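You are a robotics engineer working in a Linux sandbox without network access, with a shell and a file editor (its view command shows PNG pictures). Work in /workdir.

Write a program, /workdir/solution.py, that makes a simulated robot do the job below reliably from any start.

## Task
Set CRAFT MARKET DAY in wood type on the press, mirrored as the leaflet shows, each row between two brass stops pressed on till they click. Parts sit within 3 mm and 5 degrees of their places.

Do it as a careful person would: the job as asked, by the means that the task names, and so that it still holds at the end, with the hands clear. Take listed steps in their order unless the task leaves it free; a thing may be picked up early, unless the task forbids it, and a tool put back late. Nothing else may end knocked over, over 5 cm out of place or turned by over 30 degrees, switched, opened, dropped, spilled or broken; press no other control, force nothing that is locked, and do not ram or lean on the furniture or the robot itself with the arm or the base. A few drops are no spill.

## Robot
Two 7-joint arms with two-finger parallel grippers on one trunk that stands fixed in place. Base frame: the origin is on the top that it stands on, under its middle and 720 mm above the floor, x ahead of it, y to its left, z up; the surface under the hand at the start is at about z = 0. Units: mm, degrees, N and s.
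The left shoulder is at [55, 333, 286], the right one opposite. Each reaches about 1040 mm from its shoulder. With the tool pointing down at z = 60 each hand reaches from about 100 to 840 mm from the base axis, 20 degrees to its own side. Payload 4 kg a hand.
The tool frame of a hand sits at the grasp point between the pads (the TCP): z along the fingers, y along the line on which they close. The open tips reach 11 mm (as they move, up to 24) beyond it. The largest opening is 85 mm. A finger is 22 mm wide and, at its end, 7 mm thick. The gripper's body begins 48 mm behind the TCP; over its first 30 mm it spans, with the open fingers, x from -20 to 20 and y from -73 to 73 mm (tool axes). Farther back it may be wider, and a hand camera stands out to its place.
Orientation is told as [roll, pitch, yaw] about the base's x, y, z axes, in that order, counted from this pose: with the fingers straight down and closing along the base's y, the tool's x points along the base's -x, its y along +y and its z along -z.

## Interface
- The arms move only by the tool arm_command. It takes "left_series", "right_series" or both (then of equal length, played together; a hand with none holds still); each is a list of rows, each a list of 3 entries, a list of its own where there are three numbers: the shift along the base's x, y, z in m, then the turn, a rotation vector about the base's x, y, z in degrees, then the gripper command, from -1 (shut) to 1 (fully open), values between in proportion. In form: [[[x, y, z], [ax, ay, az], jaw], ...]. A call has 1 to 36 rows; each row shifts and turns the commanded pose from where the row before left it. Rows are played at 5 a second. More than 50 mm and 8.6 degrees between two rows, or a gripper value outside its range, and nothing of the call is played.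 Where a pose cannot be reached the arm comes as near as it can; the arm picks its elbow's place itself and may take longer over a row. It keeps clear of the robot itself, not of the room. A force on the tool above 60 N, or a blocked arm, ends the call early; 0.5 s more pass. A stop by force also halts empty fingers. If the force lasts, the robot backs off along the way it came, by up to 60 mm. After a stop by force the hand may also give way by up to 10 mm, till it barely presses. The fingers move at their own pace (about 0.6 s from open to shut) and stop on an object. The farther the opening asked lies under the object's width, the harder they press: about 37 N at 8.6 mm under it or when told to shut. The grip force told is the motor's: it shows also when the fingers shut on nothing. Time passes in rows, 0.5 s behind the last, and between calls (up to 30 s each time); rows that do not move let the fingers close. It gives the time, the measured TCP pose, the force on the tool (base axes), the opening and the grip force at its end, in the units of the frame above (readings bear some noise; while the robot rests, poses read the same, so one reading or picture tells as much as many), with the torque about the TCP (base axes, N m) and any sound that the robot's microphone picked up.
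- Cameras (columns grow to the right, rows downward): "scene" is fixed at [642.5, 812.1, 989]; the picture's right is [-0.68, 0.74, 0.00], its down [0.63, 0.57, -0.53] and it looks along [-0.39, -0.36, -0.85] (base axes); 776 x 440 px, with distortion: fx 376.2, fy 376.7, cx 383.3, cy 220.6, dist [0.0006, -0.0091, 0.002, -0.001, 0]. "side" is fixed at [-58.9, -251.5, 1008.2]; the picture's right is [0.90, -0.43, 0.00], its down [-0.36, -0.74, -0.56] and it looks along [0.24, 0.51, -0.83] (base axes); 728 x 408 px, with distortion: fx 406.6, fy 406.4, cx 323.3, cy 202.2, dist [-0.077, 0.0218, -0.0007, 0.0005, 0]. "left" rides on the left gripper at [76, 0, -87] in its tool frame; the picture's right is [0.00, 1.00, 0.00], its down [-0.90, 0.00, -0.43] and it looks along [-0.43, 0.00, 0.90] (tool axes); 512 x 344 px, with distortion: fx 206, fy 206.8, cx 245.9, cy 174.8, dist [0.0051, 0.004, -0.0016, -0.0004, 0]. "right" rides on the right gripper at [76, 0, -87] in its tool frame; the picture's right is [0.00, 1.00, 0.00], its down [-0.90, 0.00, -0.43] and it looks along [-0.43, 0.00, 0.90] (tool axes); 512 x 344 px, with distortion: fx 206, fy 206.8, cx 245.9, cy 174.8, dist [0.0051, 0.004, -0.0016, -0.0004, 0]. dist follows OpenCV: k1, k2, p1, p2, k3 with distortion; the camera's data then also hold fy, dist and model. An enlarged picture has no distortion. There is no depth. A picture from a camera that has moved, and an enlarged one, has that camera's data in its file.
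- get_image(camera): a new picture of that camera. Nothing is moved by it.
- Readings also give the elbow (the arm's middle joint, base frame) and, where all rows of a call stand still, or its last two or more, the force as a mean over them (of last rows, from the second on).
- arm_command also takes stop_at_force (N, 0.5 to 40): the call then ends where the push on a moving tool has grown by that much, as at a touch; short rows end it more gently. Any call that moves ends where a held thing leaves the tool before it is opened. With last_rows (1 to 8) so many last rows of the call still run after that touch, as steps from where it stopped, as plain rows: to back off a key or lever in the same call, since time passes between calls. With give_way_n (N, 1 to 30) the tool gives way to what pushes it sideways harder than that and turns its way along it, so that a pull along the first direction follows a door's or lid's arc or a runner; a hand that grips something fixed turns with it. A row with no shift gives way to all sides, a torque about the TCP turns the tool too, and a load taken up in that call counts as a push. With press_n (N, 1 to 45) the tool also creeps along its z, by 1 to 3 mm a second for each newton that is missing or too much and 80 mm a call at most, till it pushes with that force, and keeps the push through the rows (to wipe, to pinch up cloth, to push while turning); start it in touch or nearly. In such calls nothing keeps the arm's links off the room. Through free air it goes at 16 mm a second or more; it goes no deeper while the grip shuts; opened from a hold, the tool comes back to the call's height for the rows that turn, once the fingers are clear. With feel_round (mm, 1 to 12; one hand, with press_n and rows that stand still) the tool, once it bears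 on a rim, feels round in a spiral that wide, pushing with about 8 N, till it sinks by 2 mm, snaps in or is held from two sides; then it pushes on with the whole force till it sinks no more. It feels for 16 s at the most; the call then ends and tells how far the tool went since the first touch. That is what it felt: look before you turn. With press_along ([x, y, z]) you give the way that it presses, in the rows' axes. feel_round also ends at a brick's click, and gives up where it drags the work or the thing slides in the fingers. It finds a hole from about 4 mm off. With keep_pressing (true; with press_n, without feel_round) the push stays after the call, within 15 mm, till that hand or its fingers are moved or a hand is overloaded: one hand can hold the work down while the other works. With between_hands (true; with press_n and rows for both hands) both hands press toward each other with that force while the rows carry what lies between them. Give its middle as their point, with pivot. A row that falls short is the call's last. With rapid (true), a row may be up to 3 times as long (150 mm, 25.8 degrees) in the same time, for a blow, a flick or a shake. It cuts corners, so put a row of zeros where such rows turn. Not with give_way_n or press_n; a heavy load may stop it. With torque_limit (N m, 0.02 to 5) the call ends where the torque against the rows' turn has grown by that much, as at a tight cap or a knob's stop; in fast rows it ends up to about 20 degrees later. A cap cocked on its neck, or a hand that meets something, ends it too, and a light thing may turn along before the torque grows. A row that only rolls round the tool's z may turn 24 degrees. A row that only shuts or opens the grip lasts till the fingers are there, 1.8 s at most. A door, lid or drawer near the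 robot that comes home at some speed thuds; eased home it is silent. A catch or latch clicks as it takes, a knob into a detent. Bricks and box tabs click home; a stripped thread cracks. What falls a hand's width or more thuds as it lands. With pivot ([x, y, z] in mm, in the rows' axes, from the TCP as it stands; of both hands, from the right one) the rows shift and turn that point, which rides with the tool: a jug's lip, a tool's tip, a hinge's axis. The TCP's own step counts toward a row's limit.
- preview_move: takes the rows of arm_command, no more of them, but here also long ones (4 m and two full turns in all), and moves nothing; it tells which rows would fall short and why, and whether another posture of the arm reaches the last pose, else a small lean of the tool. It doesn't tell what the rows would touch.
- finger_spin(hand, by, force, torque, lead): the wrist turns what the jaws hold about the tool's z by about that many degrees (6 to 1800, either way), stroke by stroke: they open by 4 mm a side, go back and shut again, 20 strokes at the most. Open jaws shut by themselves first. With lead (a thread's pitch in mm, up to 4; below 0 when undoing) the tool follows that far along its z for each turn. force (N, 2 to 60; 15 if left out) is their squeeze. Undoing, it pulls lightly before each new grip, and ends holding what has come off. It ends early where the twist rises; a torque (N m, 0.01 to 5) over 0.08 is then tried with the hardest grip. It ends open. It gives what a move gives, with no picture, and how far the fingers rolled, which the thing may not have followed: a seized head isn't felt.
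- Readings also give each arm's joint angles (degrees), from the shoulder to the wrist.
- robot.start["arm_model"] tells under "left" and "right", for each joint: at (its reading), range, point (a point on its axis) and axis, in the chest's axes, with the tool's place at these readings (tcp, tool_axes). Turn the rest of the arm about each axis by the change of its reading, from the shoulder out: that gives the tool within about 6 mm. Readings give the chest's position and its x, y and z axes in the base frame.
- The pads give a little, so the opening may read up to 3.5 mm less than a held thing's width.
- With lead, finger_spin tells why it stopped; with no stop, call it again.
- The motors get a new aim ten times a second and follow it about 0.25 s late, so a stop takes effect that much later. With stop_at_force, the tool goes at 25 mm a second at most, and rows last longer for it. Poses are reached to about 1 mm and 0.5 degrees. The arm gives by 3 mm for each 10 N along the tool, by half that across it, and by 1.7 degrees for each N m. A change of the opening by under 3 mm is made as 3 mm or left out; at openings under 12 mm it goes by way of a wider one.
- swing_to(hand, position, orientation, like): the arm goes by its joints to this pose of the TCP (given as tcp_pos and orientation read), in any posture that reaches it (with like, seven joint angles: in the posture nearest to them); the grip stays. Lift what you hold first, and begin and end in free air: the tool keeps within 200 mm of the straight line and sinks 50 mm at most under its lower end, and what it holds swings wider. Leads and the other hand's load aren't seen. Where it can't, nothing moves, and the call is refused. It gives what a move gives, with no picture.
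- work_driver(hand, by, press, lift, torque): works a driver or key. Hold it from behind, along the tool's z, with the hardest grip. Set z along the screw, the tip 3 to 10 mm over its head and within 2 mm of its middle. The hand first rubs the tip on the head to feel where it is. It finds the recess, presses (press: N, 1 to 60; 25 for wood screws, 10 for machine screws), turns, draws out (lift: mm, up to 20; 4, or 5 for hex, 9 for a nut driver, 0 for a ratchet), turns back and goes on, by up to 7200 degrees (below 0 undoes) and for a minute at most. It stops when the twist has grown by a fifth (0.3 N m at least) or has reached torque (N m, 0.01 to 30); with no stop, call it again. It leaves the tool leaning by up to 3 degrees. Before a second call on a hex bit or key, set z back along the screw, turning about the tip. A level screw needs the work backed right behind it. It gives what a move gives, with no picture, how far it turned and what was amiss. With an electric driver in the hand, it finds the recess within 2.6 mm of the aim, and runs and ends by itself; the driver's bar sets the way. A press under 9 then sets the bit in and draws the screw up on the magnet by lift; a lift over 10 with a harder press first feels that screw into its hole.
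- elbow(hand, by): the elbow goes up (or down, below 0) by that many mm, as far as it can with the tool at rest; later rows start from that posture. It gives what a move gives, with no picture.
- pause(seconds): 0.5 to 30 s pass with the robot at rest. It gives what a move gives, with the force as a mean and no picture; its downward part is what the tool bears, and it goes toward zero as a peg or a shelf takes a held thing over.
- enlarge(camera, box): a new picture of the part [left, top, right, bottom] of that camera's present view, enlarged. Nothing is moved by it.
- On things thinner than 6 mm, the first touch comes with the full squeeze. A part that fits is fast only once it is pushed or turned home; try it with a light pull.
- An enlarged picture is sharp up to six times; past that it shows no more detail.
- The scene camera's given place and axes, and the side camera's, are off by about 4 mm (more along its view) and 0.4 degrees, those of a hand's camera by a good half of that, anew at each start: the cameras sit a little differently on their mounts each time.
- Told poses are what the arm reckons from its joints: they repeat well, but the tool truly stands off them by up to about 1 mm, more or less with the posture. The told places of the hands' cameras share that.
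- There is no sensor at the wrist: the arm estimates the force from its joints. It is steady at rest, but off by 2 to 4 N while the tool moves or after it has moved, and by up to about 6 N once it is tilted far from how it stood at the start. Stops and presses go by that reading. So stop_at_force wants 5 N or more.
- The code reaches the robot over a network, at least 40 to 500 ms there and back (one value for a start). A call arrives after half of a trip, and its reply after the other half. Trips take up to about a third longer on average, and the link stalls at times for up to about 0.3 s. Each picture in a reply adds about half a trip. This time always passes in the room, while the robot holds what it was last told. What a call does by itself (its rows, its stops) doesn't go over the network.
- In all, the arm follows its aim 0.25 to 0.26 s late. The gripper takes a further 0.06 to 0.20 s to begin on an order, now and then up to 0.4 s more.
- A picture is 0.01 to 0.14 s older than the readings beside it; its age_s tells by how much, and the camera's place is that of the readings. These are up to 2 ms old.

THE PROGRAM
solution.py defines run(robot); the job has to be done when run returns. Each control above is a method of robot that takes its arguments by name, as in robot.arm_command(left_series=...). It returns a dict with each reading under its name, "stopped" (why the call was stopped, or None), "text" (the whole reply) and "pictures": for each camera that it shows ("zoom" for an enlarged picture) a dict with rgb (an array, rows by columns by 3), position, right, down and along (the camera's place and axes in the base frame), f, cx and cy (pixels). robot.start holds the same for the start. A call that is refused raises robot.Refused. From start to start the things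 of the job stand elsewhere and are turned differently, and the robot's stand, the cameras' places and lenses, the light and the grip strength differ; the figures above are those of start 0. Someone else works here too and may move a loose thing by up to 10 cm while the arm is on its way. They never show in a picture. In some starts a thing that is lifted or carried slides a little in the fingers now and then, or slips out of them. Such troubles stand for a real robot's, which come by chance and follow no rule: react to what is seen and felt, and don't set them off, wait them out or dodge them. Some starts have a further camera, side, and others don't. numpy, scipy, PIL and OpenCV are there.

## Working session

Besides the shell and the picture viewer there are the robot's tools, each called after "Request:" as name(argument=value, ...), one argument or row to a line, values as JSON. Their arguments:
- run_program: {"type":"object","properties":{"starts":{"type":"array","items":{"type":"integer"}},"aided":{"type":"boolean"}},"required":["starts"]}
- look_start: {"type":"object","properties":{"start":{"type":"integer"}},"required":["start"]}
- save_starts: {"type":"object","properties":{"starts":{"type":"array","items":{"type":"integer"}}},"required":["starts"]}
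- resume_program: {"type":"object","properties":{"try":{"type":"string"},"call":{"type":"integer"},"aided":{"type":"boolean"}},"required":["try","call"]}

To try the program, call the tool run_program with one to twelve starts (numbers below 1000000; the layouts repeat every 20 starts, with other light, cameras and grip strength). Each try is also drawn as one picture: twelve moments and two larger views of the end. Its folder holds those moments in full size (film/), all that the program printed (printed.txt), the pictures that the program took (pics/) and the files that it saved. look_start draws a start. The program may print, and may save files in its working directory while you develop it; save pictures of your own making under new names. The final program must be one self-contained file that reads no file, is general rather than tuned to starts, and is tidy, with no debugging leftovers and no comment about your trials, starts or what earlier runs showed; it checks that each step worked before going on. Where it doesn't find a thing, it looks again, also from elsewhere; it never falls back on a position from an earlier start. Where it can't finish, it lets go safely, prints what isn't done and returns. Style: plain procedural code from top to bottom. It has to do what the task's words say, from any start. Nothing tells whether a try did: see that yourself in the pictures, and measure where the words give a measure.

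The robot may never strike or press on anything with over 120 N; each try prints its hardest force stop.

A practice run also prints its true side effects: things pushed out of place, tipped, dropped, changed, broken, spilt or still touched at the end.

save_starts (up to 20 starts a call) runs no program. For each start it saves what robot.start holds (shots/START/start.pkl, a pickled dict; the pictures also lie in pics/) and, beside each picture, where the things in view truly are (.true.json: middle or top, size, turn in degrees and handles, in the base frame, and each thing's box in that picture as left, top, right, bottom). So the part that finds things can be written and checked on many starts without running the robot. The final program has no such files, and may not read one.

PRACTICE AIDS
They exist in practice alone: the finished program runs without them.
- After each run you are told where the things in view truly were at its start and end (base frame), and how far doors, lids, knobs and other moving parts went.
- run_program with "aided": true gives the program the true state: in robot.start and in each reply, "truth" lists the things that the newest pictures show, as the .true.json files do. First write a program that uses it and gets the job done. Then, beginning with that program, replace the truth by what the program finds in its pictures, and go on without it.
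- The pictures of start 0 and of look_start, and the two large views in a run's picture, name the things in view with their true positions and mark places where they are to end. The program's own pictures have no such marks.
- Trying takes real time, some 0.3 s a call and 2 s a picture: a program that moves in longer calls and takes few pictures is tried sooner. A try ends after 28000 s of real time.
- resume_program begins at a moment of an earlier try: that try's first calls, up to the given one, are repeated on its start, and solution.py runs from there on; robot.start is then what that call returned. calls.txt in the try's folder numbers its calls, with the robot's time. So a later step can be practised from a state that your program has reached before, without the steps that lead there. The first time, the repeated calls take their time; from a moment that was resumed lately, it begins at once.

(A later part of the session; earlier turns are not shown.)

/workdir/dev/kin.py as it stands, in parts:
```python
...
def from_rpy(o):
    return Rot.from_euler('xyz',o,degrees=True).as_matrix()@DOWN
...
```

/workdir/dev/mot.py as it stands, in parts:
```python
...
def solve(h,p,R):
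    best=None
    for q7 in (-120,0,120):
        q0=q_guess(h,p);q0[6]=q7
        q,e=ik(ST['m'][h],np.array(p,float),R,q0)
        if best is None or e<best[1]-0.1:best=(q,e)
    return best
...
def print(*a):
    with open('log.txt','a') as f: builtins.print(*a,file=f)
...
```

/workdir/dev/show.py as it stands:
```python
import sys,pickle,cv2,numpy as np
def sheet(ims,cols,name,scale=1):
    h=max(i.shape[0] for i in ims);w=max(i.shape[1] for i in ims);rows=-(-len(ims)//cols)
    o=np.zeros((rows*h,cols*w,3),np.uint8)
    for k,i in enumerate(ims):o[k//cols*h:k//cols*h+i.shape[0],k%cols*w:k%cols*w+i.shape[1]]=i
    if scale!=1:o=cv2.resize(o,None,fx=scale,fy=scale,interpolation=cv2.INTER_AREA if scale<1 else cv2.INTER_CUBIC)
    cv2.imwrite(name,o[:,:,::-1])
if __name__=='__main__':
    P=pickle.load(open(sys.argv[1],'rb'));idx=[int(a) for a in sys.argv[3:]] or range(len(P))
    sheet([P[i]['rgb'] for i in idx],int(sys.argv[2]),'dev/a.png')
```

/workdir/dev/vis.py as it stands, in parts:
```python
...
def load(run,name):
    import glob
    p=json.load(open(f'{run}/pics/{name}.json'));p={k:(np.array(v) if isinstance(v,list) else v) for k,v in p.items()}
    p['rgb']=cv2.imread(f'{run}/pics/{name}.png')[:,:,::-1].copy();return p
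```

View /workdir/dev/a.png

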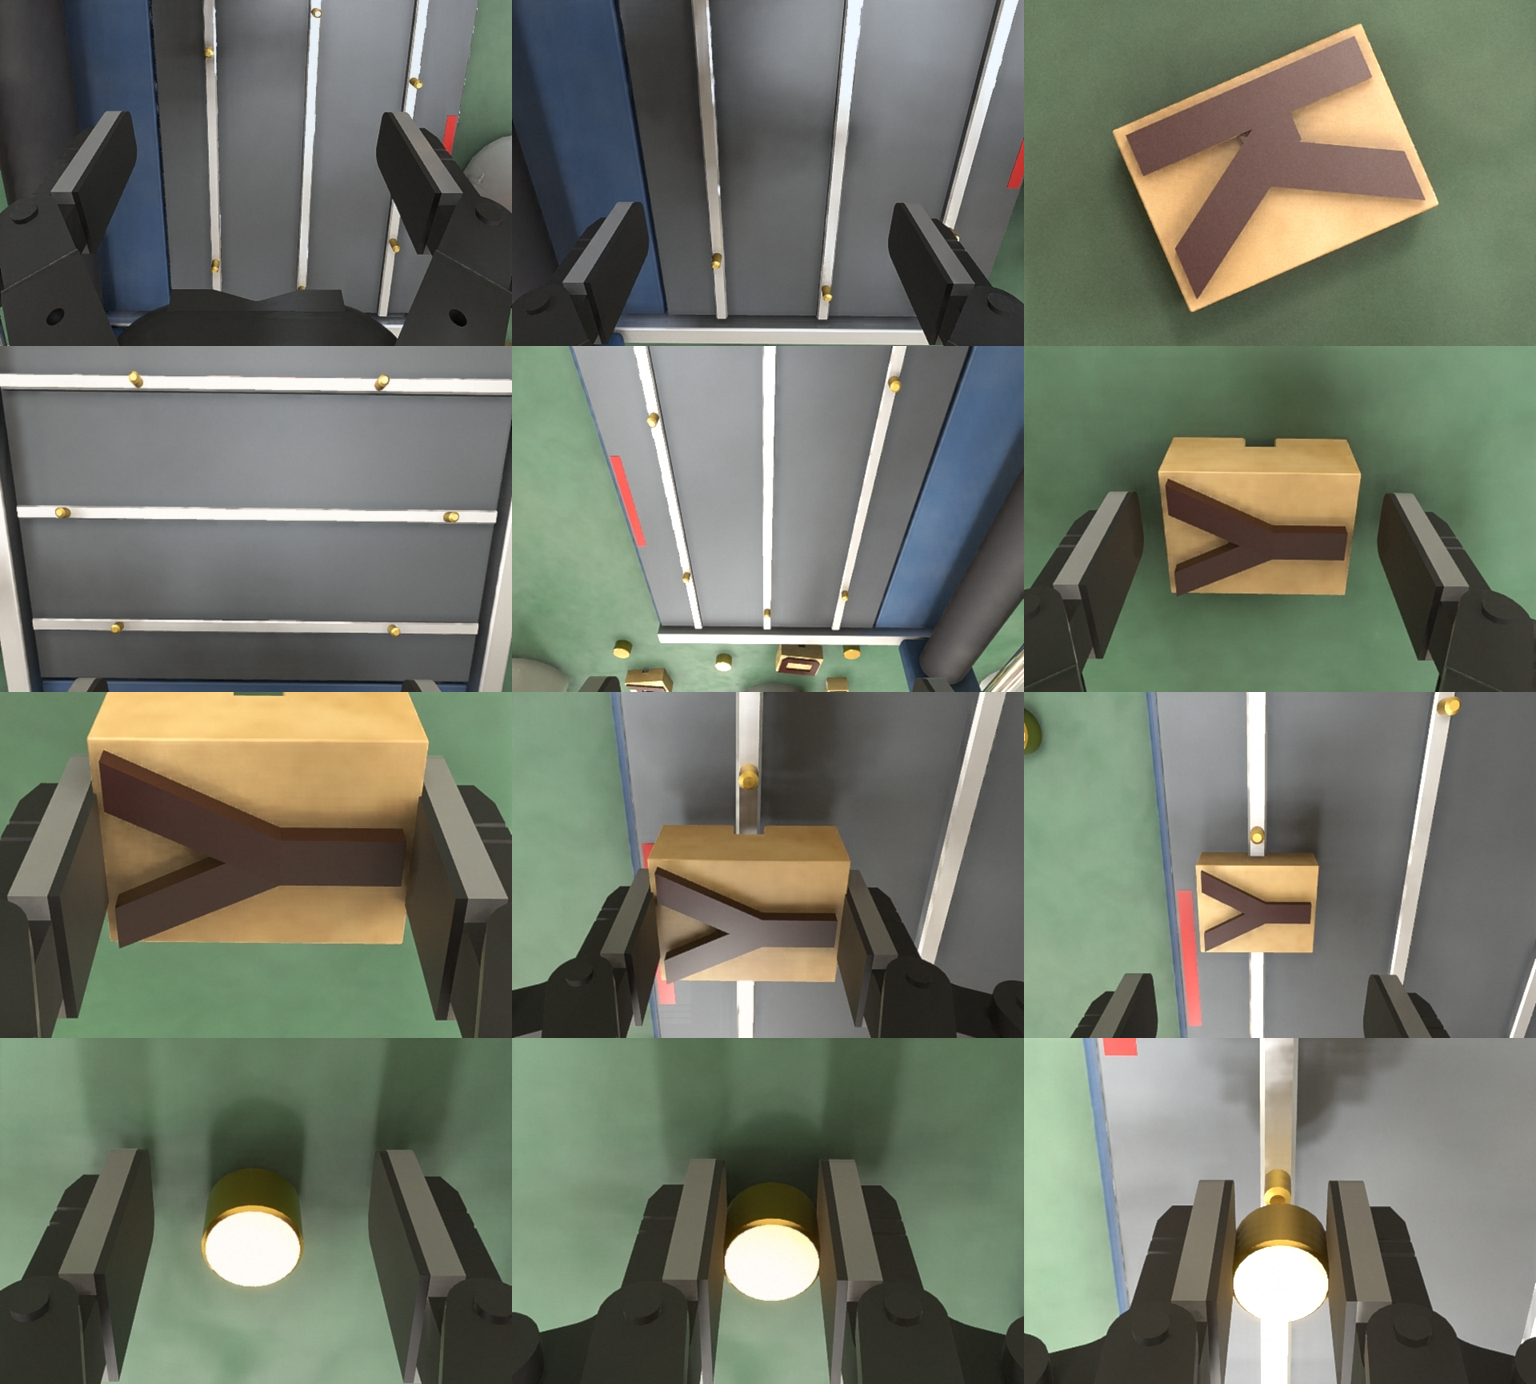

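```bash
cd /workdir; python3 - <<'E'
exec(open('dev/vis.py').read());exec(open('dev/kin.py').read())
for s in (0,1,5,6,13,16,18):
    d=pickle.load(open(f'shots/{s}/start.pkl','rb'))
    for h in ('left','right'):
        p=d['pictures'][h];R=from_rpy(d[h+'_orientation']);t=np.array(d[h+'_tcp_pos'])
        print(s,h,R.T@(p['position']-t),np.round(R.T@p['along'],4),np.round(R.T@p['right'],4),p['f'],p.get('fy'),p['cx'],p['cy'],p['rgb'].shape,t)
P=pickle.load(open('runs/007_start18/pics.pkl','rb'))
print({k:v for k,v in P[0].items() if k!='rgb'})
for p in P[:16]:
    t,R=p['pose'];print(p['tag'],R.T@(p['position']-t),np.round(R.T@p['along'],4),np.round(R.T@p['right'],4))
E
ls runs/009_start5 runs/009_start5/pics; cat runs/009_start5/calls.txt | tail -8 | cut -c1-200
```

```text
0 left [ 76.    0.4 -86.9] [-0.43  0.    0.9 ] [-0.  1. -0.] 206.0 206.8 245.9 174.8 (344, 512, 3) [206.1 781.4 301.5]
0 right [ 75.8    0.15 -87.4 ] [-0.43 -0.    0.9 ] [-0.  1. -0.] 206.0 206.8 245.9 174.8 (344, 512, 3) [374.9  24.4 289.8]
1 left [ 75.8  -0.8 -86.9] [-0.43  0.    0.9 ] [-0.  1. -0.] 206.0 206.8 245.9 174.8 (344, 512, 3) [209.6 781.5 277.7]
1 right [ 75.7   -0.11 -87.2 ] [-0.43 -0.    0.9 ] [-0.  1.  0.] 206.0 206.8 245.9 174.8 (344, 512, 3) [375.   38.3 334.9]
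5 left [ 74.4   -0.43 -87.  ] [-0.43  0.    0.9 ] [0. 1. 0.] 206.0 206.8 245.9 174.8 (344, 512, 3) [353.8 531.7 347.7]
5 right [ 75.25   0.02 -87.53] [-0.43 -0.    0.9 ] [-0.  1.  0.] 206.0 206.8 245.9 174.8 (344, 512, 3) [373.9  44.  304.2]
6 left [ 76.5  -0.2 -87. ] [-0.43 -0.    0.9 ] [0. 1. 0.] 206.0 206.8 245.9 174.8 (344, 512, 3) [458.8 -29.  363. ]
6 right [ 75.95   0.11 -87.33] [-0.43 -0.    0.9 ] [0. 1. 0.] 206.0 206.8 245.9 174.8 (344, 512, 3) [  62.2 -677.3  316.1]
13 left [ 75.5  -1.2 -87. ] [-0.43 -0.    0.9 ] [-0.  1.  0.] 206.0 206.8 245.9 174.8 (344, 512, 3) [168.4 662.8 326.6]
13 right [ 75.45  -0.2  -87.43] [-0.43 -0.    0.9 ] [-0.  1.  0.] 206.0 206.8 245.9 174.8 (344, 512, 3) [374.6  39.1 262.9]
16 left [ 75.3    0.87 -86.8 ] [-0.43  0.    0.9 ] [0. 1. 0.] 206.0 206.8 245.9 174.8 (344, 512, 3) [508.2 192.2 268.3]
16 right [ 75.65   0.43 -87.73] [-0.43 -0.    0.9 ] [-0.  1.  0.] 206.0 206.8 245.9 174.8 (344, 512, 3) [ 434.3 -151.9  338.9]
18 left [ 74.85  -0.55 -86.93] [-0.43  0.    0.9 ] [ 0.  1. -0.] 206.0 206.8 245.9 174.8 (344, 512, 3) [451.2 303.3 275.3]
18 right [ 75.4  -0.2 -87.5] [-0.43  0.    0.9 ] [0. 1. 0.] 206.0 206.8 245.9 174.8 (344, 512, 3) [451.4 -87.  270.3]
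{'position': array([348.8,  13. , 277.2]), 'right': array([ 1.,  0., -0.]), 'down': array([ 0.  , -0.96,  0.26]), 'along': array([ 0.  , -0.26, -0.96]), 'f': 391.8, 'cx': 253.7, 'cy': 268.9, 'age_s': 0.098, 'tag': 'all', 'cam': 'left', 'pose': (array([348.7, -45.2, 178. ]), array([[-0.01,  1.  , -0.  ],
       [ 0.98,  0.01,  0.18],
       [ 0.18, -0.  , -0.98]]))}
all [ 75.15   0.4  -87.06] [-0.43 -0.    0.9 ] [-0.  1.  0.]
all [ 75.24   0.23 -86.61] [-0.43  0.    0.9 ] [ 0.  1. -0.]
all [ 75.11   0.72 -87.08] [-0.43 -0.    0.9 ] [0. 1. 0.]
all [ 75.99   0.95 -87.23] [-0.43  0.    0.9 ] [ 0.  1. -0.]
all [ 76.02   0.78 -87.24] [-0.43  0.    0.9 ] [ 0.  1. -0.]
all [ 76.26   0.59 -87.08] [-0.43 -0.    0.9 ] [-0.  1.  0.]
all [ 74.84  -0.03 -86.89] [-0.43  0.    0.9 ] [ 0.  1. -0.]
all [ 74.65  -0.4  -86.77] [-0.43 -0.    0.9 ] [0. 1. 0.]
all [ 75.29   0.8  -86.55] [-0.43 -0.    0.9 ] [0. 1. 0.]
open [ 75.22  -0.38 -86.86] [-0.43  0.    0.9 ] [0. 1. 0.]
shut [ 74.88  -0.33 -87.09] [-0.43  0.    0.9 ] [0. 1. 0.]
held [ 75.08   0.04 -86.83] [-0.43 -0.    0.9 ] [0. 1. 0.]
over [ 76.25   0.41 -87.03] [-0.43  0.    0.9 ] [ 0.  1. -0.]
down [ 76.4    0.29 -87.1 ] [-0.43  0.    0.9 ] [ 0.  1. -0.]
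rel [ 76.4    0.29 -87.1 ] [-0.43  0.    0.9 ] [ 0.  1. -0.]
after [ 76.55   0.34 -86.57] [-0.43  0.    0.9 ] [ 0.  1. -0.]
runs/009_start5:
calls.txt
film
film.png
log.txt
pics
pics.pkl
printed.txt
solution.py

runs/009_start5/pics:
000_left.json
000_left.png
000_right.json
000_right.png
000_scene.json
000_scene.png
000_side.json
000_side.png
050_zoom.json
050_zoom.png
051_zoom.json
051_zoom.png
056_zoom.json
056_zoom.png
059_zoom.json
059_zoom.png
43 59.4 s arm_command
44 59.5 s enlarge
45 59.5 s enlarge
46 75.6 s swing_to
47 81.9 s swing_to
48 81.9 s enlarge
49 96.2 s swing_to
50 96.3 s enlarge
```

View /workdir/dev/m_scene.png

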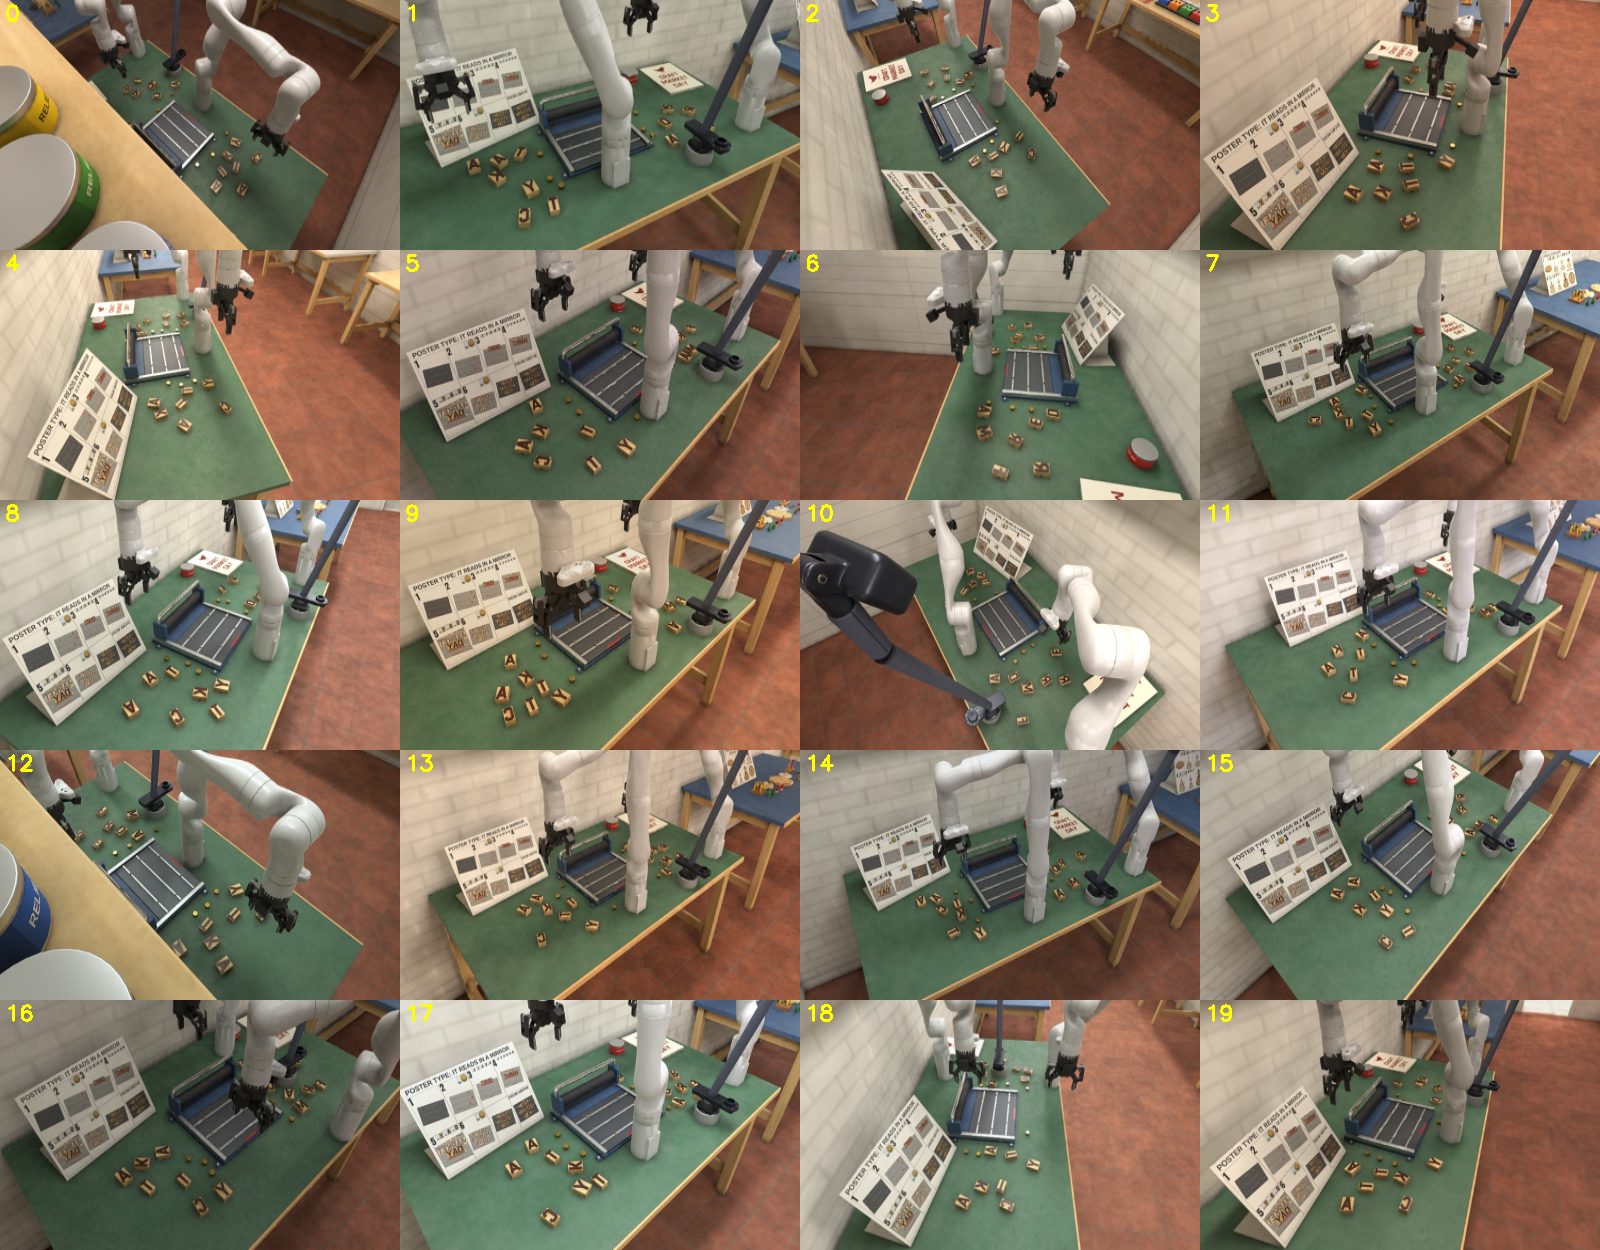

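```bash
mkdir -p /workdir/src; cd /workdir; cat > src/s1_base.py <<'E'
"""Sets CRAFT MARKET DAY in wood type on the press, each row between two brass stops.

Lengths are in mm and angles in degrees; a pose is a 4 x 4 matrix. In the press's frame x runs to
the right and y toward the roller, from the table under the middle of the middle bar. A part's frame
lies in the middle of its underside, and a letter's y points to the top of its glyph.
"""
import itertools
import math
from types import SimpleNamespace as Record

import cv2
import numpy as np
from scipy.spatial.transform import Rotation

# ---------------------------------------------------------------- the things of the job

ROWS = (("CRAFT", 72.0), ("MARKET", 0.0), ("DAY", -72.0))
STOP = "stop"
WIDTH = dict(F=25, E=27, T=29, C=31, R=33, D=35, K=37, A=39, Y=41, M=46, stop=20)
LENGTH, SHOULDER, TYPE_HEIGHT, STOP_HEIGHT = 50.8, 20.3, 23.3, 14.0
BED, BAR_TOP, PIN_TOP, PLAY = 20.0, 24.0, 33.0, 0.4
H = 22.7
# Outlines of the mirrored glyphs as seen from above; a second outline is a hole.
GLYPHS = {
    "C": [[(-7.1, H), (-13.1, 16.7), (-13.1, 8.3), (-5.2, 8.3), (-5.2, 15.1), (5.2, 15.1), (5.2, -15.1),
           (-5.2, -15.1), (-5.2, -8.3), (-13.1, -8.3), (-13.1, -16.7), (-7.1, -H), (7.1, -H),
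           (13.1, -16.7), (13.1, 16.7), (7.1, H)]],
    "R": [[(-8.1, H), (-14.1, 16.7), (-14.1, 1.6), (-8.2, -4.4), (-4.9, -4.4), (-14, -H), (-5.4, -H),
           (4.2, -4.4), (6.2, -4.4), (6.2, -H), (14.1, -H), (14.1, H)],
          [(6.2, 15.1), (6.2, 3.2), (-6.1, 3.2), (-6.1, 15.1)]],
    "A": [[(-5.2, H), (-17.1, -H), (-8.8, -H), (-6.1, -13.8), (6.1, -13.8), (8.8, -H), (17.1, -H), (5.2, H)],
          [(0, 9.3), (4.2, -6.5), (-4.2, -6.5)]],
    "F": [[(-10, H), (-10, 15.1), (2.3, 15.1), (2.3, 3.8), (-7.1, 3.8), (-7.1, -3.8), (2.3, -3.8),
           (2.3, -H), (10.1, -H), (10.1, H)]],
    "T": [[(12, H), (-12, H), (-12, 15.3), (-4, 15.3), (-4, -H), (4, -H), (4, 15.3), (12, 15.3)]],
    "M": [[(-20.6, H), (-20.6, -H), (-12.7, -H), (-12.7, 9.6), (-3.7, -13.5), (3.7, -13.5), (12.7, 9.6),
           (12.7, -H), (20.6, -H), (20.6, H), (9.8, H), (0, -3), (-9.8, H)]],
    "K": [[(-15.8, H), (-2.8, 2), (-16, -H), (-6.4, -H), (2.9, -6.4), (8.2, -6.4), (8.2, -H), (16.1, -H),
           (16.1, H), (8.2, H), (8.2, 3.6), (6.6, 3.6), (-6.1, H)]],
    "E": [[(-11.1, H), (-11.1, 15.1), (3.3, 15.1), (3.3, 3.8), (-7.9, 3.8), (-7.9, -3.8), (3.3, -3.8),
           (3.3, -15.1), (-11.1, -15.1), (-11.1, -H), (11.1, -H), (11.1, H)]],
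    "D": [[(-9.2, H), (-15.1, 16.7), (-15.1, -16.7), (-9.2, -H), (15.1, -H), (15.1, H)],
          [(-7.2, 15.1), (7.2, 15.1), (7.2, -15.1), (-7.2, -15.1)]],
    "Y": [[(18, H), (9.6, H), (0, 5.7), (-9.6, H), (-18, H), (-4.5, -3), (-4.5, -H), (4.5, -H), (4.5, -3)]],
}
# A row fills the room between its two stops, which gives the places of the pins.
PINS = [(side * (sum(WIDTH[c] + PLAY for c in word) + PLAY + WIDTH[STOP]) / 2, y)
        for side in (1, -1) for word, y in ROWS]


class Trouble(Exception):
    """A step did not work out."""


# ---------------------------------------------------------------- poses

DOWN = np.diag([-1.0, 1.0, -1.0, 1.0])
inv = np.linalg.inv
norm = np.linalg.norm


def shift(x=0.0, y=0.0, z=0.0):
    pose = np.eye(4)
    pose[:3, 3] = x, y, z
    return pose


def turn(x=0.0, y=0.0, z=0.0):
    pose = np.eye(4)
    pose[:3, :3] = cv2.Rodrigues(np.radians([x, y, z]))[0]
    return pose


def nudge(six):
    return shift(*six[:3]) @ turn(*six[3:])


def six_of(pose):
    return np.r_[pose[:3, 3], Rotation.from_matrix(pose[:3, :3]).as_rotvec(degrees=True)]


def apply(pose, points):
    return np.asarray(points, float) @ pose[:3, :3].T + pose[:3, 3]


def yaw_of(pose):
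    return math.degrees(math.atan2(pose[1, 0], pose[0, 0]))


def lean_of(pose):
    return math.degrees(math.acos(np.clip(pose[2, 2], -1, 1)))


def wrap(angle):
    return (angle + 180) % 360 - 180


def corners(xs, ys, zs):
    return np.array(list(itertools.product(xs, ys, zs)), float)


def ring(radius, z, count=32):
    a = np.linspace(0, 2 * np.pi, count, endpoint=False)
    return np.c_[radius * np.cos(a), radius * np.sin(a), np.full(count, z)]


def body_of(kind):
    """The corners of a part's body."""
    if kind == STOP:
        return np.vstack([ring(10, 0.4), ring(10, STOP_HEIGHT - 0.8), ring(9.2, STOP_HEIGHT)])
    return corners((-WIDTH[kind] / 2, WIDTH[kind] / 2), (-LENGTH / 2, LENGTH / 2), (0, SHOULDER))


def tip_of(opening):
    """How far the fingertips reach beyond the TCP."""
    return 0.96 * math.sqrt(57.15 ** 2 - (opening / 2 - 5) ** 2) - 30.4


def hand_blocks(opening):
    """The fingers and the palm as convex sets of points in the tool's frame."""
    y, tip = opening / 2, tip_of(opening)
    finger = [corners((-11, 11), (y, y + 7.5), (tip - 38, tip)),
              corners((-9, 9), (y + 7, y + 14), (tip - 40, tip - 9)),
              np.vstack([corners((-14, 14), (y + 4, y + 16), (tip - 33,)),
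                         corners((-14, 14), (y, y + 32), (tip - 47, tip - 58))]),
              np.vstack([corners((-20, 20), (y - 4, y + 10), (tip - 50,)), corners((-20, 20), (6, 22), (-78,))]),
              np.vstack([corners((-14, 14), (y + 20, y + 32), (tip - 56,)),
                         corners((-14, 14), (30, 61 + 0.09 * opening), (-64 - 0.2 * opening, -90))])]
    palm = [corners((-20, 20), (-32, 32), (-90, -60)), ring(39, -84)]
    return finger + [block * (1, -1, 1) for block in finger] + palm


E
cat > src/s2_fit.py <<'E'
# ---------------------------------------------------------------- fitting outlines to pictures

# Colour weights that are higher on the inner side of an edge than on its outer side.
BRIGHT, WARM, YELLOW, RED, NOT_YELLOW, NOT_BLUE, NOT_GREEN, EITHER = range(8)
CONTRASTS = np.array([(0.33, 0.33, 0.33), (1, 0, -1), (0.5, 0.5, -1), (1, -1, 0), (0, -1, 1),
                      (1.5, 0, -1.5), (1, -1, 0), (0.33, 0.33, 0.33)], np.float32)


def picture_from(shot, mount=np.eye(4), balance=1.0):
    told = np.eye(4)
    told[:3] = np.stack([shot["right"], shot["down"], shot["along"], shot["position"]], axis=1)
    told[:3, :3] = Rotation.from_matrix(told[:3, :3]).as_matrix()
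    rgb = np.asarray(shot["rgb"], np.float32) * np.float32(balance)
    return Record(rgb=rgb, told=told, pose=told @ mount, dist=shot.get("dist"),
                  focal=np.array([shot["f"], shot.get("fy", shot["f"])]),
                  centre=np.array([shot["cx"], shot["cy"]]), free=np.ones(rgb.shape[:2], np.uint8))


def project(pic, points):
    """Pixels of points in the base frame; those far outside the view land far outside the picture."""
    local = apply(inv(pic.pose), points)
    xy = np.clip(local[..., :2] / np.maximum(local[..., 2:], 1.0), -20, 20)
    if pic.dist is not None:
        k1, k2, p1, p2, k3 = pic.dist
        x, y = xy[..., 0], xy[..., 1]
        r = np.minimum(x * x + y * y, 2.5)
        xy = xy * (1 + k1 * r + k2 * r * r + k3 * r ** 3)[..., None] + np.stack(
            [2 * p1 * x * y + p2 * (r + 2 * x * x), p1 * (r + 2 * y * y) + 2 * p2 * x * y], axis=-1)
    return xy * pic.focal + pic.centre


def sample(image, pixels, border=cv2.BORDER_REPLICATE):
    return cv2.remap(image, pixels.astype(np.float32), None, cv2.INTER_LINEAR, borderMode=border)


def cover(pic, blocks, grow=2):
    """A copy of the picture in which what lies behind these convex blocks counts as unseen."""
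    hidden = np.zeros_like(pic.free)
    for block in blocks:
        if apply(inv(pic.pose), block)[:, 2].max() > 1:
            cv2.fillConvexPoly(hidden, cv2.convexHull(np.int32(np.round(project(pic, block)))), 1)
    hidden = cv2.dilate(hidden, np.ones((2 * grow + 1, 2 * grow + 1), np.uint8))
    return Record(**{**vars(pic), "free": pic.free & (1 - hidden)})


def edges_round(points, contrast):
    """Edges are rows of start, end and contrast; the inner side lies to the left."""
    points = np.asarray(points, float)
    return np.c_[points, np.roll(points, -1, axis=0), np.full(len(points), contrast)]


def silhouette(pic, pose, body, contrast):
    hull = cv2.convexHull(np.float32(project(pic, apply(pose, body))), clockwise=True, returnPoints=False)
    return edges_round(body[hull[:, 0]], contrast)


def press_edges(pic, pose):
    def patch(x0, x1, y0, y1, z, contrast):
        return edges_round([(x0, y0, z), (x1, y0, z), (x1, y1, z), (x0, y1, z)], contrast)

    pin = np.vstack([ring(3, BAR_TOP, 12), ring(3, PIN_TOP - 1, 12), ring(2, PIN_TOP, 12)])
    edges = [patch(-148, 148, y - 3.4, y + 3.4, BAR_TOP - 0.3, BRIGHT) for _, y in ROWS]
    edges += [silhouette(pic, pose, pin + (x, y, 0), YELLOW) for x, y in PINS]
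    return np.vstack(edges + [patch(-40, 40, -111, -104, BED, RED)])


def part_edges(kind):
    def edges_of(pic, pose):
        edges = [silhouette(pic, pose, body_of(kind), WARM)]
        if kind == STOP:
            return np.vstack(edges + [edges_round(ring(9.2, STOP_HEIGHT), EITHER)])
        eye = apply(inv(pose), pic.pose[:3, 3])
        for outline in GLYPHS[kind]:
            face = edges_round(np.c_[outline, np.full(len(outline), TYPE_HEIGHT)], NOT_YELLOW)
            wall_seen = np.cross(face[:, 3:6] - face[:, :3], eye - face[:, :3])[:, 2] < 0
            face[wall_seen, 2] = face[wall_seen, 5] = SHOULDER
            edges.append(face)
        return np.vstack(edges if eye[2] > TYPE_HEIGHT else edges[:1])
    return edges_of


def edge_profiles(pic, pose, edges, reach):
    """For points along the edges: the contrast across the edge, and how the six motions move them."""
    ends = project(pic, apply(pose, edges[:, :6].reshape(-1, 2, 3)))
    counts = np.clip(norm(ends[:, 1] - ends[:, 0], axis=1) / 5, 1, 60).astype(int)
    along = np.concatenate([(np.arange(n) + 0.5) / n for n in counts])[:, None]
    edges = np.repeat(edges, counts, axis=0)
    points = edges[:, :3] + along * (edges[:, 3:6] - edges[:, :3])
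    pixels = project(pic, apply(pose, points))
    tangent = project(pic, apply(pose, points + 0.01 * (edges[:, 3:6] - edges[:, :3]))) - pixels
    seen = sample(pic.free, pixels[None], cv2.BORDER_CONSTANT)[0] > 0
    if seen.sum() < 8:
        return None
    points, pixels, tangent, contrast = points[seen], pixels[seen], tangent[seen], edges[seen, 6].astype(int)
    tangent /= norm(tangent, axis=1, keepdims=True) + 1e-9
    outward = np.c_[-tangent[:, 1], tangent[:, 0]]
    steps = np.arange(-2 * reach - 3, 2 * reach + 4)[None, :, None] / 2
    line = pixels[:, None] + steps * outward[:, None]
    colour = sum(sample(pic.rgb, line + s * tangent[:, None]) for s in (-1.2, 0, 1.2)) / 3
    value = np.einsum("nsc,nc->ns", colour, CONTRASTS[contrast])
    drop = (value[:, :-6] + value[:, 1:-5] + value[:, 2:-4] - value[:, 4:-2] - value[:, 5:-1] - value[:, 6:]) / 3
    drop[contrast == EITHER] = abs(drop[contrast == EITHER])
    motions = [((project(pic, apply(pose @ nudge(0.01 * unit), points)) - pixels) * outward).sum(1) / 0.01
               for unit in np.eye(6)]
    return drop, np.stack(motions, axis=1), contrast


def fit(pic, pose, edges_of, spread, search=()):
    """Moves a pose till its edges lie on those of the picture.

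    spread tells how far each of the six motions may be off; search lists (motion, range, step) to try
    first. Gives the pose and the share of the visible edges that the picture bears out.
    """
    first = pose
    if search:
        tries = np.zeros((1, 6))
        for motion, span, step in search:
            tries = (tries[:, None] + np.arange(-span, span + 1e-6, step)[:, None] * np.eye(6)[motion]).reshape(-1, 6)
        found = edge_profiles(pic, pose, edges_of(pic, pose), 40)
        if found is None:
            return pose, 0.0
        drop, motions, _ = found
        coarse = max(step * np.percentile(abs(motions[:, motion]), 80) for motion, _, step in search)
        gain = cv2.dilate(np.float32(np.tanh(np.maximum(drop, 0) / 25)), np.ones((1, 2 * int(coarse) + 1)))
        index = np.clip(np.round(2 * tries @ motions.T).astype(int) + 80, 0, 160)
        pose = pose @ nudge(tries[gain[np.arange(len(gain)), index].sum(1).argmax()])
    share = 0.0
    for reach in (6, 4, 3, 2, 2):
        found = edge_profiles(pic, pose, edges_of(pic, pose), reach)
        if found is None:
            return pose, 0.0
        drop, motions, _ = found
        rows, offsets = np.arange(len(drop)), np.arange(-2 * reach, 2 * reach + 1) / 2
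        best = np.clip((drop * np.exp(-0.5 * (offsets / reach) ** 2)).argmax(1), 1, len(offsets) - 2)
        before, peak, after = (drop[rows, best + k] for k in (-1, 0, 1))
        miss = offsets[best] + np.clip(0.25 * (after - before) / np.maximum(2 * peak - before - after, 1e-3), -1, 1)
        trust = np.clip((peak - 4) / 20, 0, 1)
        prior, so_far, step = np.diag(1 / np.square(spread)), six_of(inv(first) @ pose), np.zeros(6)
        for scale in (reach, reach / 2, reach / 3, reach / 3):
            weight = trust / (1 + ((miss - motions @ step) / scale) ** 2) ** 2
            step = np.linalg.solve(motions.T @ (weight[:, None] * motions) + prior,
                                   motions.T @ (weight * miss) - prior @ so_far)
        pose = pose @ nudge(step)
        share = float(np.mean((peak > 8) & (abs(miss - motions @ step) < 1.3)))
    return pose, share


E
cat > dev/lib.py <<'E'
import sys,pickle,glob,time,json
sys.path.insert(0,'/workdir/dev')
from show import sheet
for f in sorted(glob.glob('/workdir/src/s*.py')): exec(compile(open(f).read(),f,'exec'))
np.set_printoptions(precision=2,suppress=True,linewidth=170)
L=lambda r:pickle.load(open(glob.glob(f'/workdir/runs/{r}*/pics.pkl')[0],'rb'))
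CAM0=np.eye(4);CAM0[:3,:3]=np.array([[0,1,0],[-0.9033,0,-0.429],[-0.429,0,0.9033]]).T;CAM0[:3,3]=76,0,-87
def draw(pic,items,k=1,mask=True):
    im=np.clip(pic.rgb,0,255).astype(np.uint8)
    if mask: im[pic.free==0]=im[pic.free==0]//2+np.uint8([60,0,60])
    im=cv2.resize(im,None,fx=k,fy=k,interpolation=cv2.INTER_CUBIC)
    for pose,e,col in items:
        uv=(project(pic,apply(pose,e[:,:6].reshape(-1,2,3)))+.5)*k-.5
        for a,b in uv:
            if abs(a).max()<9000 and abs(b).max()<9000: cv2.line(im,tuple(np.int32(a*8)),tuple(np.int32(b*8)),col,1,cv2.LINE_AA,3)
    return im
E
cat > dev/f1.py <<'E'
exec(open('/workdir/dev/lib.py').read())
P=L('007');ims=[]
press=shift(350,9)@turn(z=180)
for i in range(9):
    pic=picture_from(P[i]);tool=pic.told@inv(CAM0)
    pic=cover(pic,[apply(tool,b) for b in hand_blocks(85)],6)
    t=time.time()
    T,q=fit(pic,press,press_edges,(5,5,5,3,3,3),[(0,9,1.5),(1,9,1.5),(2,6,3),(5,4,1)])
    print(i,six_of(inv(press)@T),round(q,2),round(time.time()-t,2))
    ims.append(draw(pic,[(T,press_edges(pic,T),(0,255,0))]))
pic=picture_from(P[9]);ims.append(draw(cover(pic,[apply(pic.told@inv(CAM0)@shift(2.9,.6,-3.6),b) for b in hand_blocks(85)],0),[]))
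pic=picture_from(P[12]);ims.append(draw(cover(pic,[apply(pic.told@inv(CAM0)@shift(2.9,.6,-3.6),b) for b in hand_blocks(50.8)],0),[]))
pic=picture_from(P[16]);ims.append(draw(cover(pic,[apply(pic.told@inv(CAM0)@shift(2.9,.6,-3.6),b) for b in hand_blocks(58)],0),[]))
sheet(ims,3,'dev/a.png')
E
python3 dev/f1.py
```

```text
0 [-0.56 -0.67  4.77  0.37  0.12 -0.35] 0.96 0.08
1 [-0.32 -3.48  4.31  0.27  0.15 -0.28] 0.59 0.04
2 [-0.71 -0.66  4.05 -0.16 -0.05 -0.33] 0.95 0.05
3 [-2.93  0.08  0.52  2.69 -0.35 -0.31] 0.79 0.04
4 [-2.14  0.63  2.76  1.13 -0.21 -0.23] 0.93 0.04
5 [ 1.54 -0.02  4.    0.43 -0.05 -0.42] 0.94 0.06
6 [-0.22 -1.23  0.98  2.23  0.54 -0.27] 0.87 0.04
7 [ 0.86 -1.33  3.57  0.43  0.63 -0.37] 0.93 0.04
8 [-1.29 -0.98  3.67  1.52  0.01 -0.22] 0.92 0.04
```

View /workdir/dev/a.png

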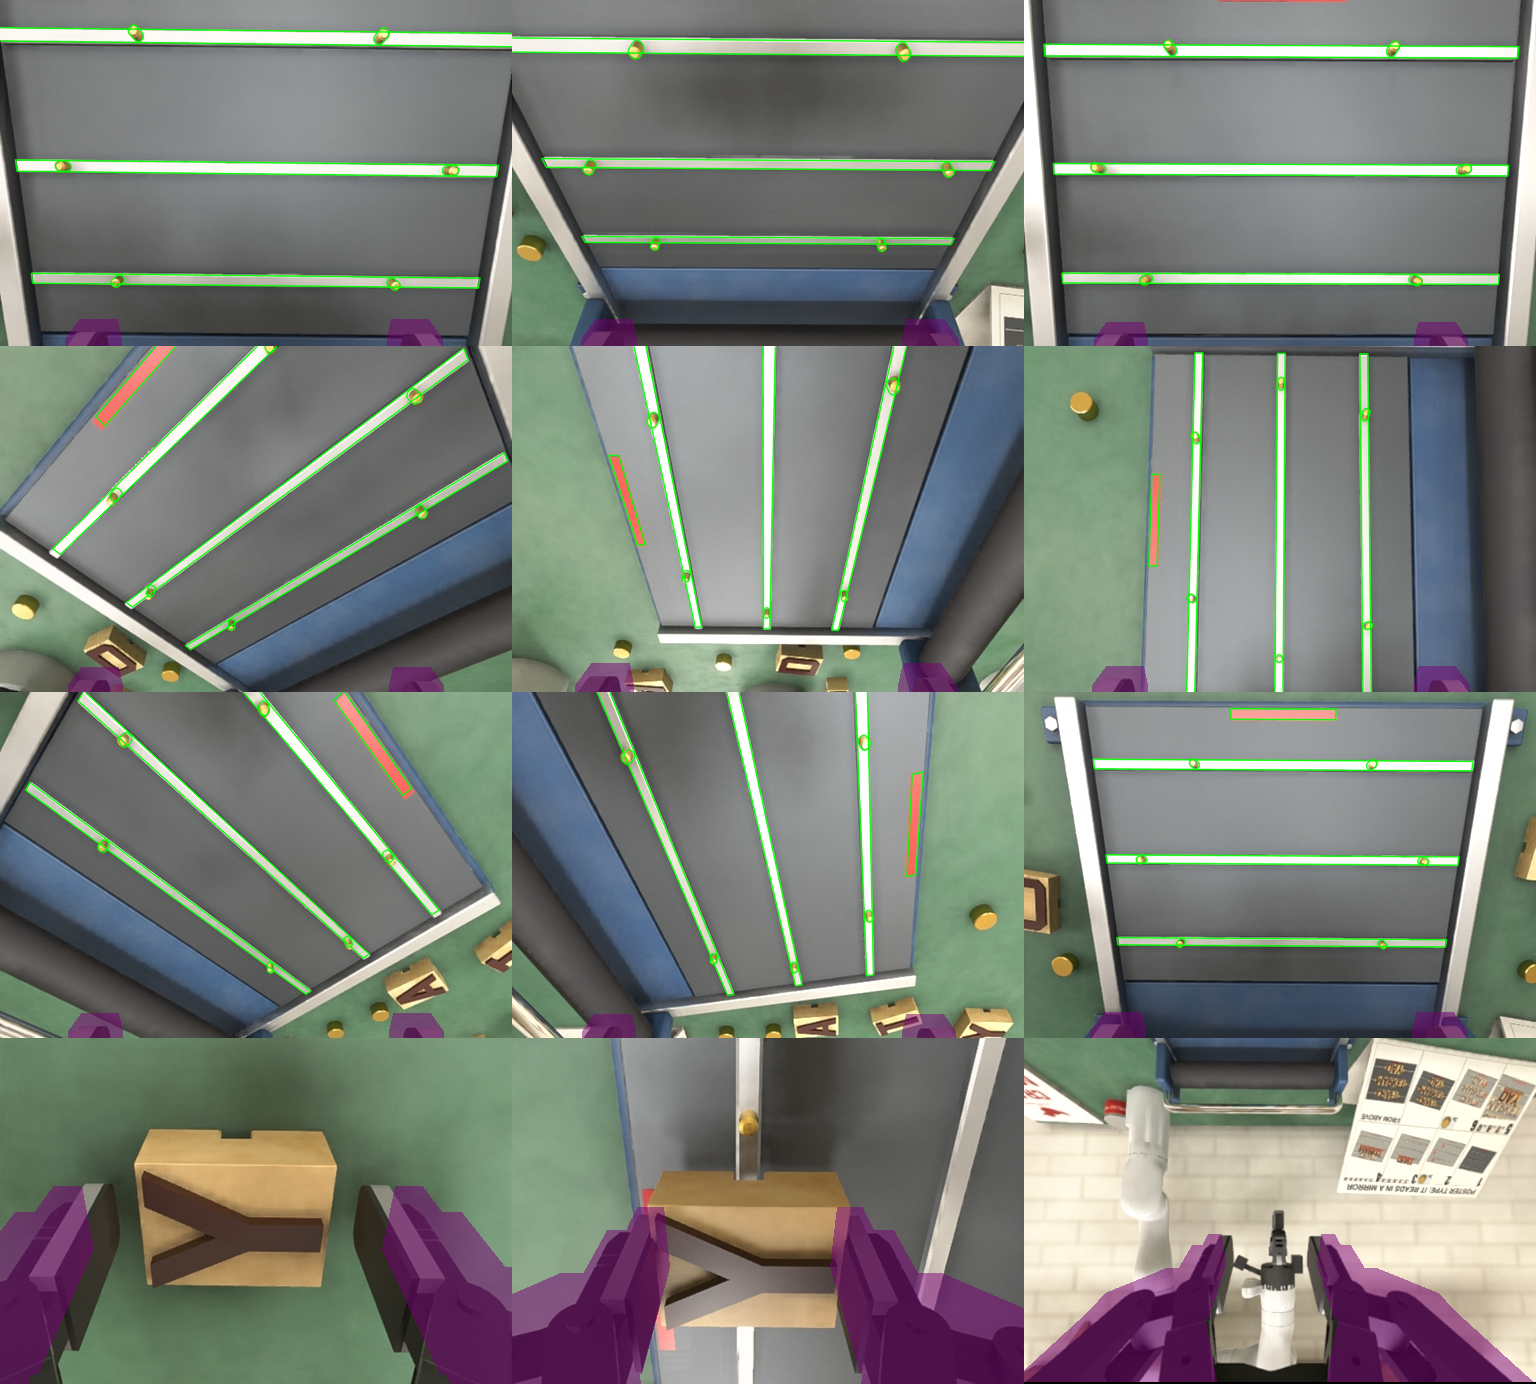

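```bash
cd /workdir; sed -i 's/for reach in (6, 4, 3, 2, 2):/for reach in (6, 6, 4, 4, 3, 2, 2):/' src/s2_fit.py; cat > dev/f2.py <<'E'
exec(open('/workdir/dev/lib.py').read())
from scipy.optimize import least_squares
def calib(shots,press,show=True):
    mount=np.eye(4)
    for rnd in range(3):
        obs=[];ims=[]
        for s in shots:
            pic=picture_from(s,mount);tool=pic.told@inv(CAM0)
            pic=cover(pic,[apply(tool,b) for b in hand_blocks(85)],6)
            T,q=fit(pic,press,press_edges,(5,5,5,.3,.3,3),[(0,9,1.5),(1,9,1.5),(2,6,2),(5,4,1)] if rnd==0 else [])
            obs.append((pic.told,inv(pic.pose)@T,q));ims.append(draw(pic,[(T,press_edges(pic,T),(0,255,0))]))
        def res(v):
            Pp=press@shift(v[6],v[7])@turn(z=v[8])
            return np.concatenate([six_of(inv(Pp)@told@nudge(v[:6])@rel)/[.4,.4,.4,.2,.2,.1] for told,rel,q in obs]+[v[:6]/[2,2,4,.3,.3,.3]])
        r=least_squares(res,np.zeros(9),loss='soft_l1');v=r.x
        mount=nudge(v[:6]);press=press@shift(v[6],v[7])@turn(z=v[8])
    print('mount',v[:6],'press',six_of(press))
    for told,rel,q in obs:print(six_of(inv(press)@told@mount@rel),round(q,2))
    return mount,press,ims
if __name__=='__main__':
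    P=L('007');P6=L('006')
    m,p,ims=calib(P[:9]+[P6[6],P6[13],P6[20]],shift(350,9)@turn(z=180))
    P5=L('005');m5,p5,ims5=calib(P5[11:21],shift(242,297)@turn(z=-90))
    pickle.dump((m,p,m5,p5),open('/workdir/dev/cal.pkl','wb'))
    ims=[]
    for s in P6[:6]+P6[7:13]:
        pic=picture_from(s,m);ims.append(draw(pic,[(p,press_edges(pic,p),(0,255,0))])[73:273,156:356])
    sheet(ims,6,'/workdir/dev/a.png',1.3)
E
python3 dev/f2.py
```

```text
mount [-0.23  0.43  4.98  0.31  0.01 -0.27] press [350.27   9.79   0.     0.     0.   179.93]
[ 0.24  0.37  0.07  0.03  0.04 -0.01] 0.96
[ 0.55  0.11  0.68 -0.04 -0.05 -0.03] 0.59
[ 0.08 -0.22 -0.57 -0.31 -0.07  0.01] 0.96
[-0.91  0.2   0.88  0.05 -0.15  0.  ] 0.71
[ 0.63  0.62 -1.16  0.35 -0.04  0.03] 0.93
[ 0.03  0.13 -0.34  0.09  0.17 -0.07] 0.91
[-0.3  -0.17  0.91  0.05  0.1  -0.03] 0.77
[-0.55  0.45  0.14  0.12  0.1  -0.07] 0.89
[-0.44 -0.33 -0.68  0.1  -0.01  0.09] 0.89
[ 0.69 -0.52  0.71  0.04 -0.06  0.05] 0.94
[ 0.43 -0.06 -0.07  0.07 -0.03 -0.02] 0.97
[-1.42 -0.59  0.39  0.05 -0.06  0.04] 0.95
mount [-1.1   1.03 -0.1   0.49  0.23 -0.15] press [241.22 300.27   0.    -0.    -0.   -90.11]
[ 0.16  0.05  0.13 -0.01 -0.04  0.01] 0.9
[-0.19 -0.17  0.08 -0.03  0.08 -0.  ] 0.87
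[ 0.13  0.06  0.07 -0.   -0.05  0.01] 0.89
[-0.07 -0.16  0.12 -0.04  0.07 -0.01] 0.87
[ 0.63  0.06 -0.05  0.32 -0.07  0.02] 0.95
[-1.57 -0.45 -1.28  0.26  0.27 -0.08] 0.82
[-0.03  0.12 -0.27  0.2   0.02 -0.07] 0.97
[-0.06  0.09  0.19  0.42 -0.03 -0.03] 0.94
[-0.15  0.25 -0.29  0.23  0.32  0.14] 0.92
[ 0.31  0.03  1.   -0.13  0.09  0.05] 0.79
```

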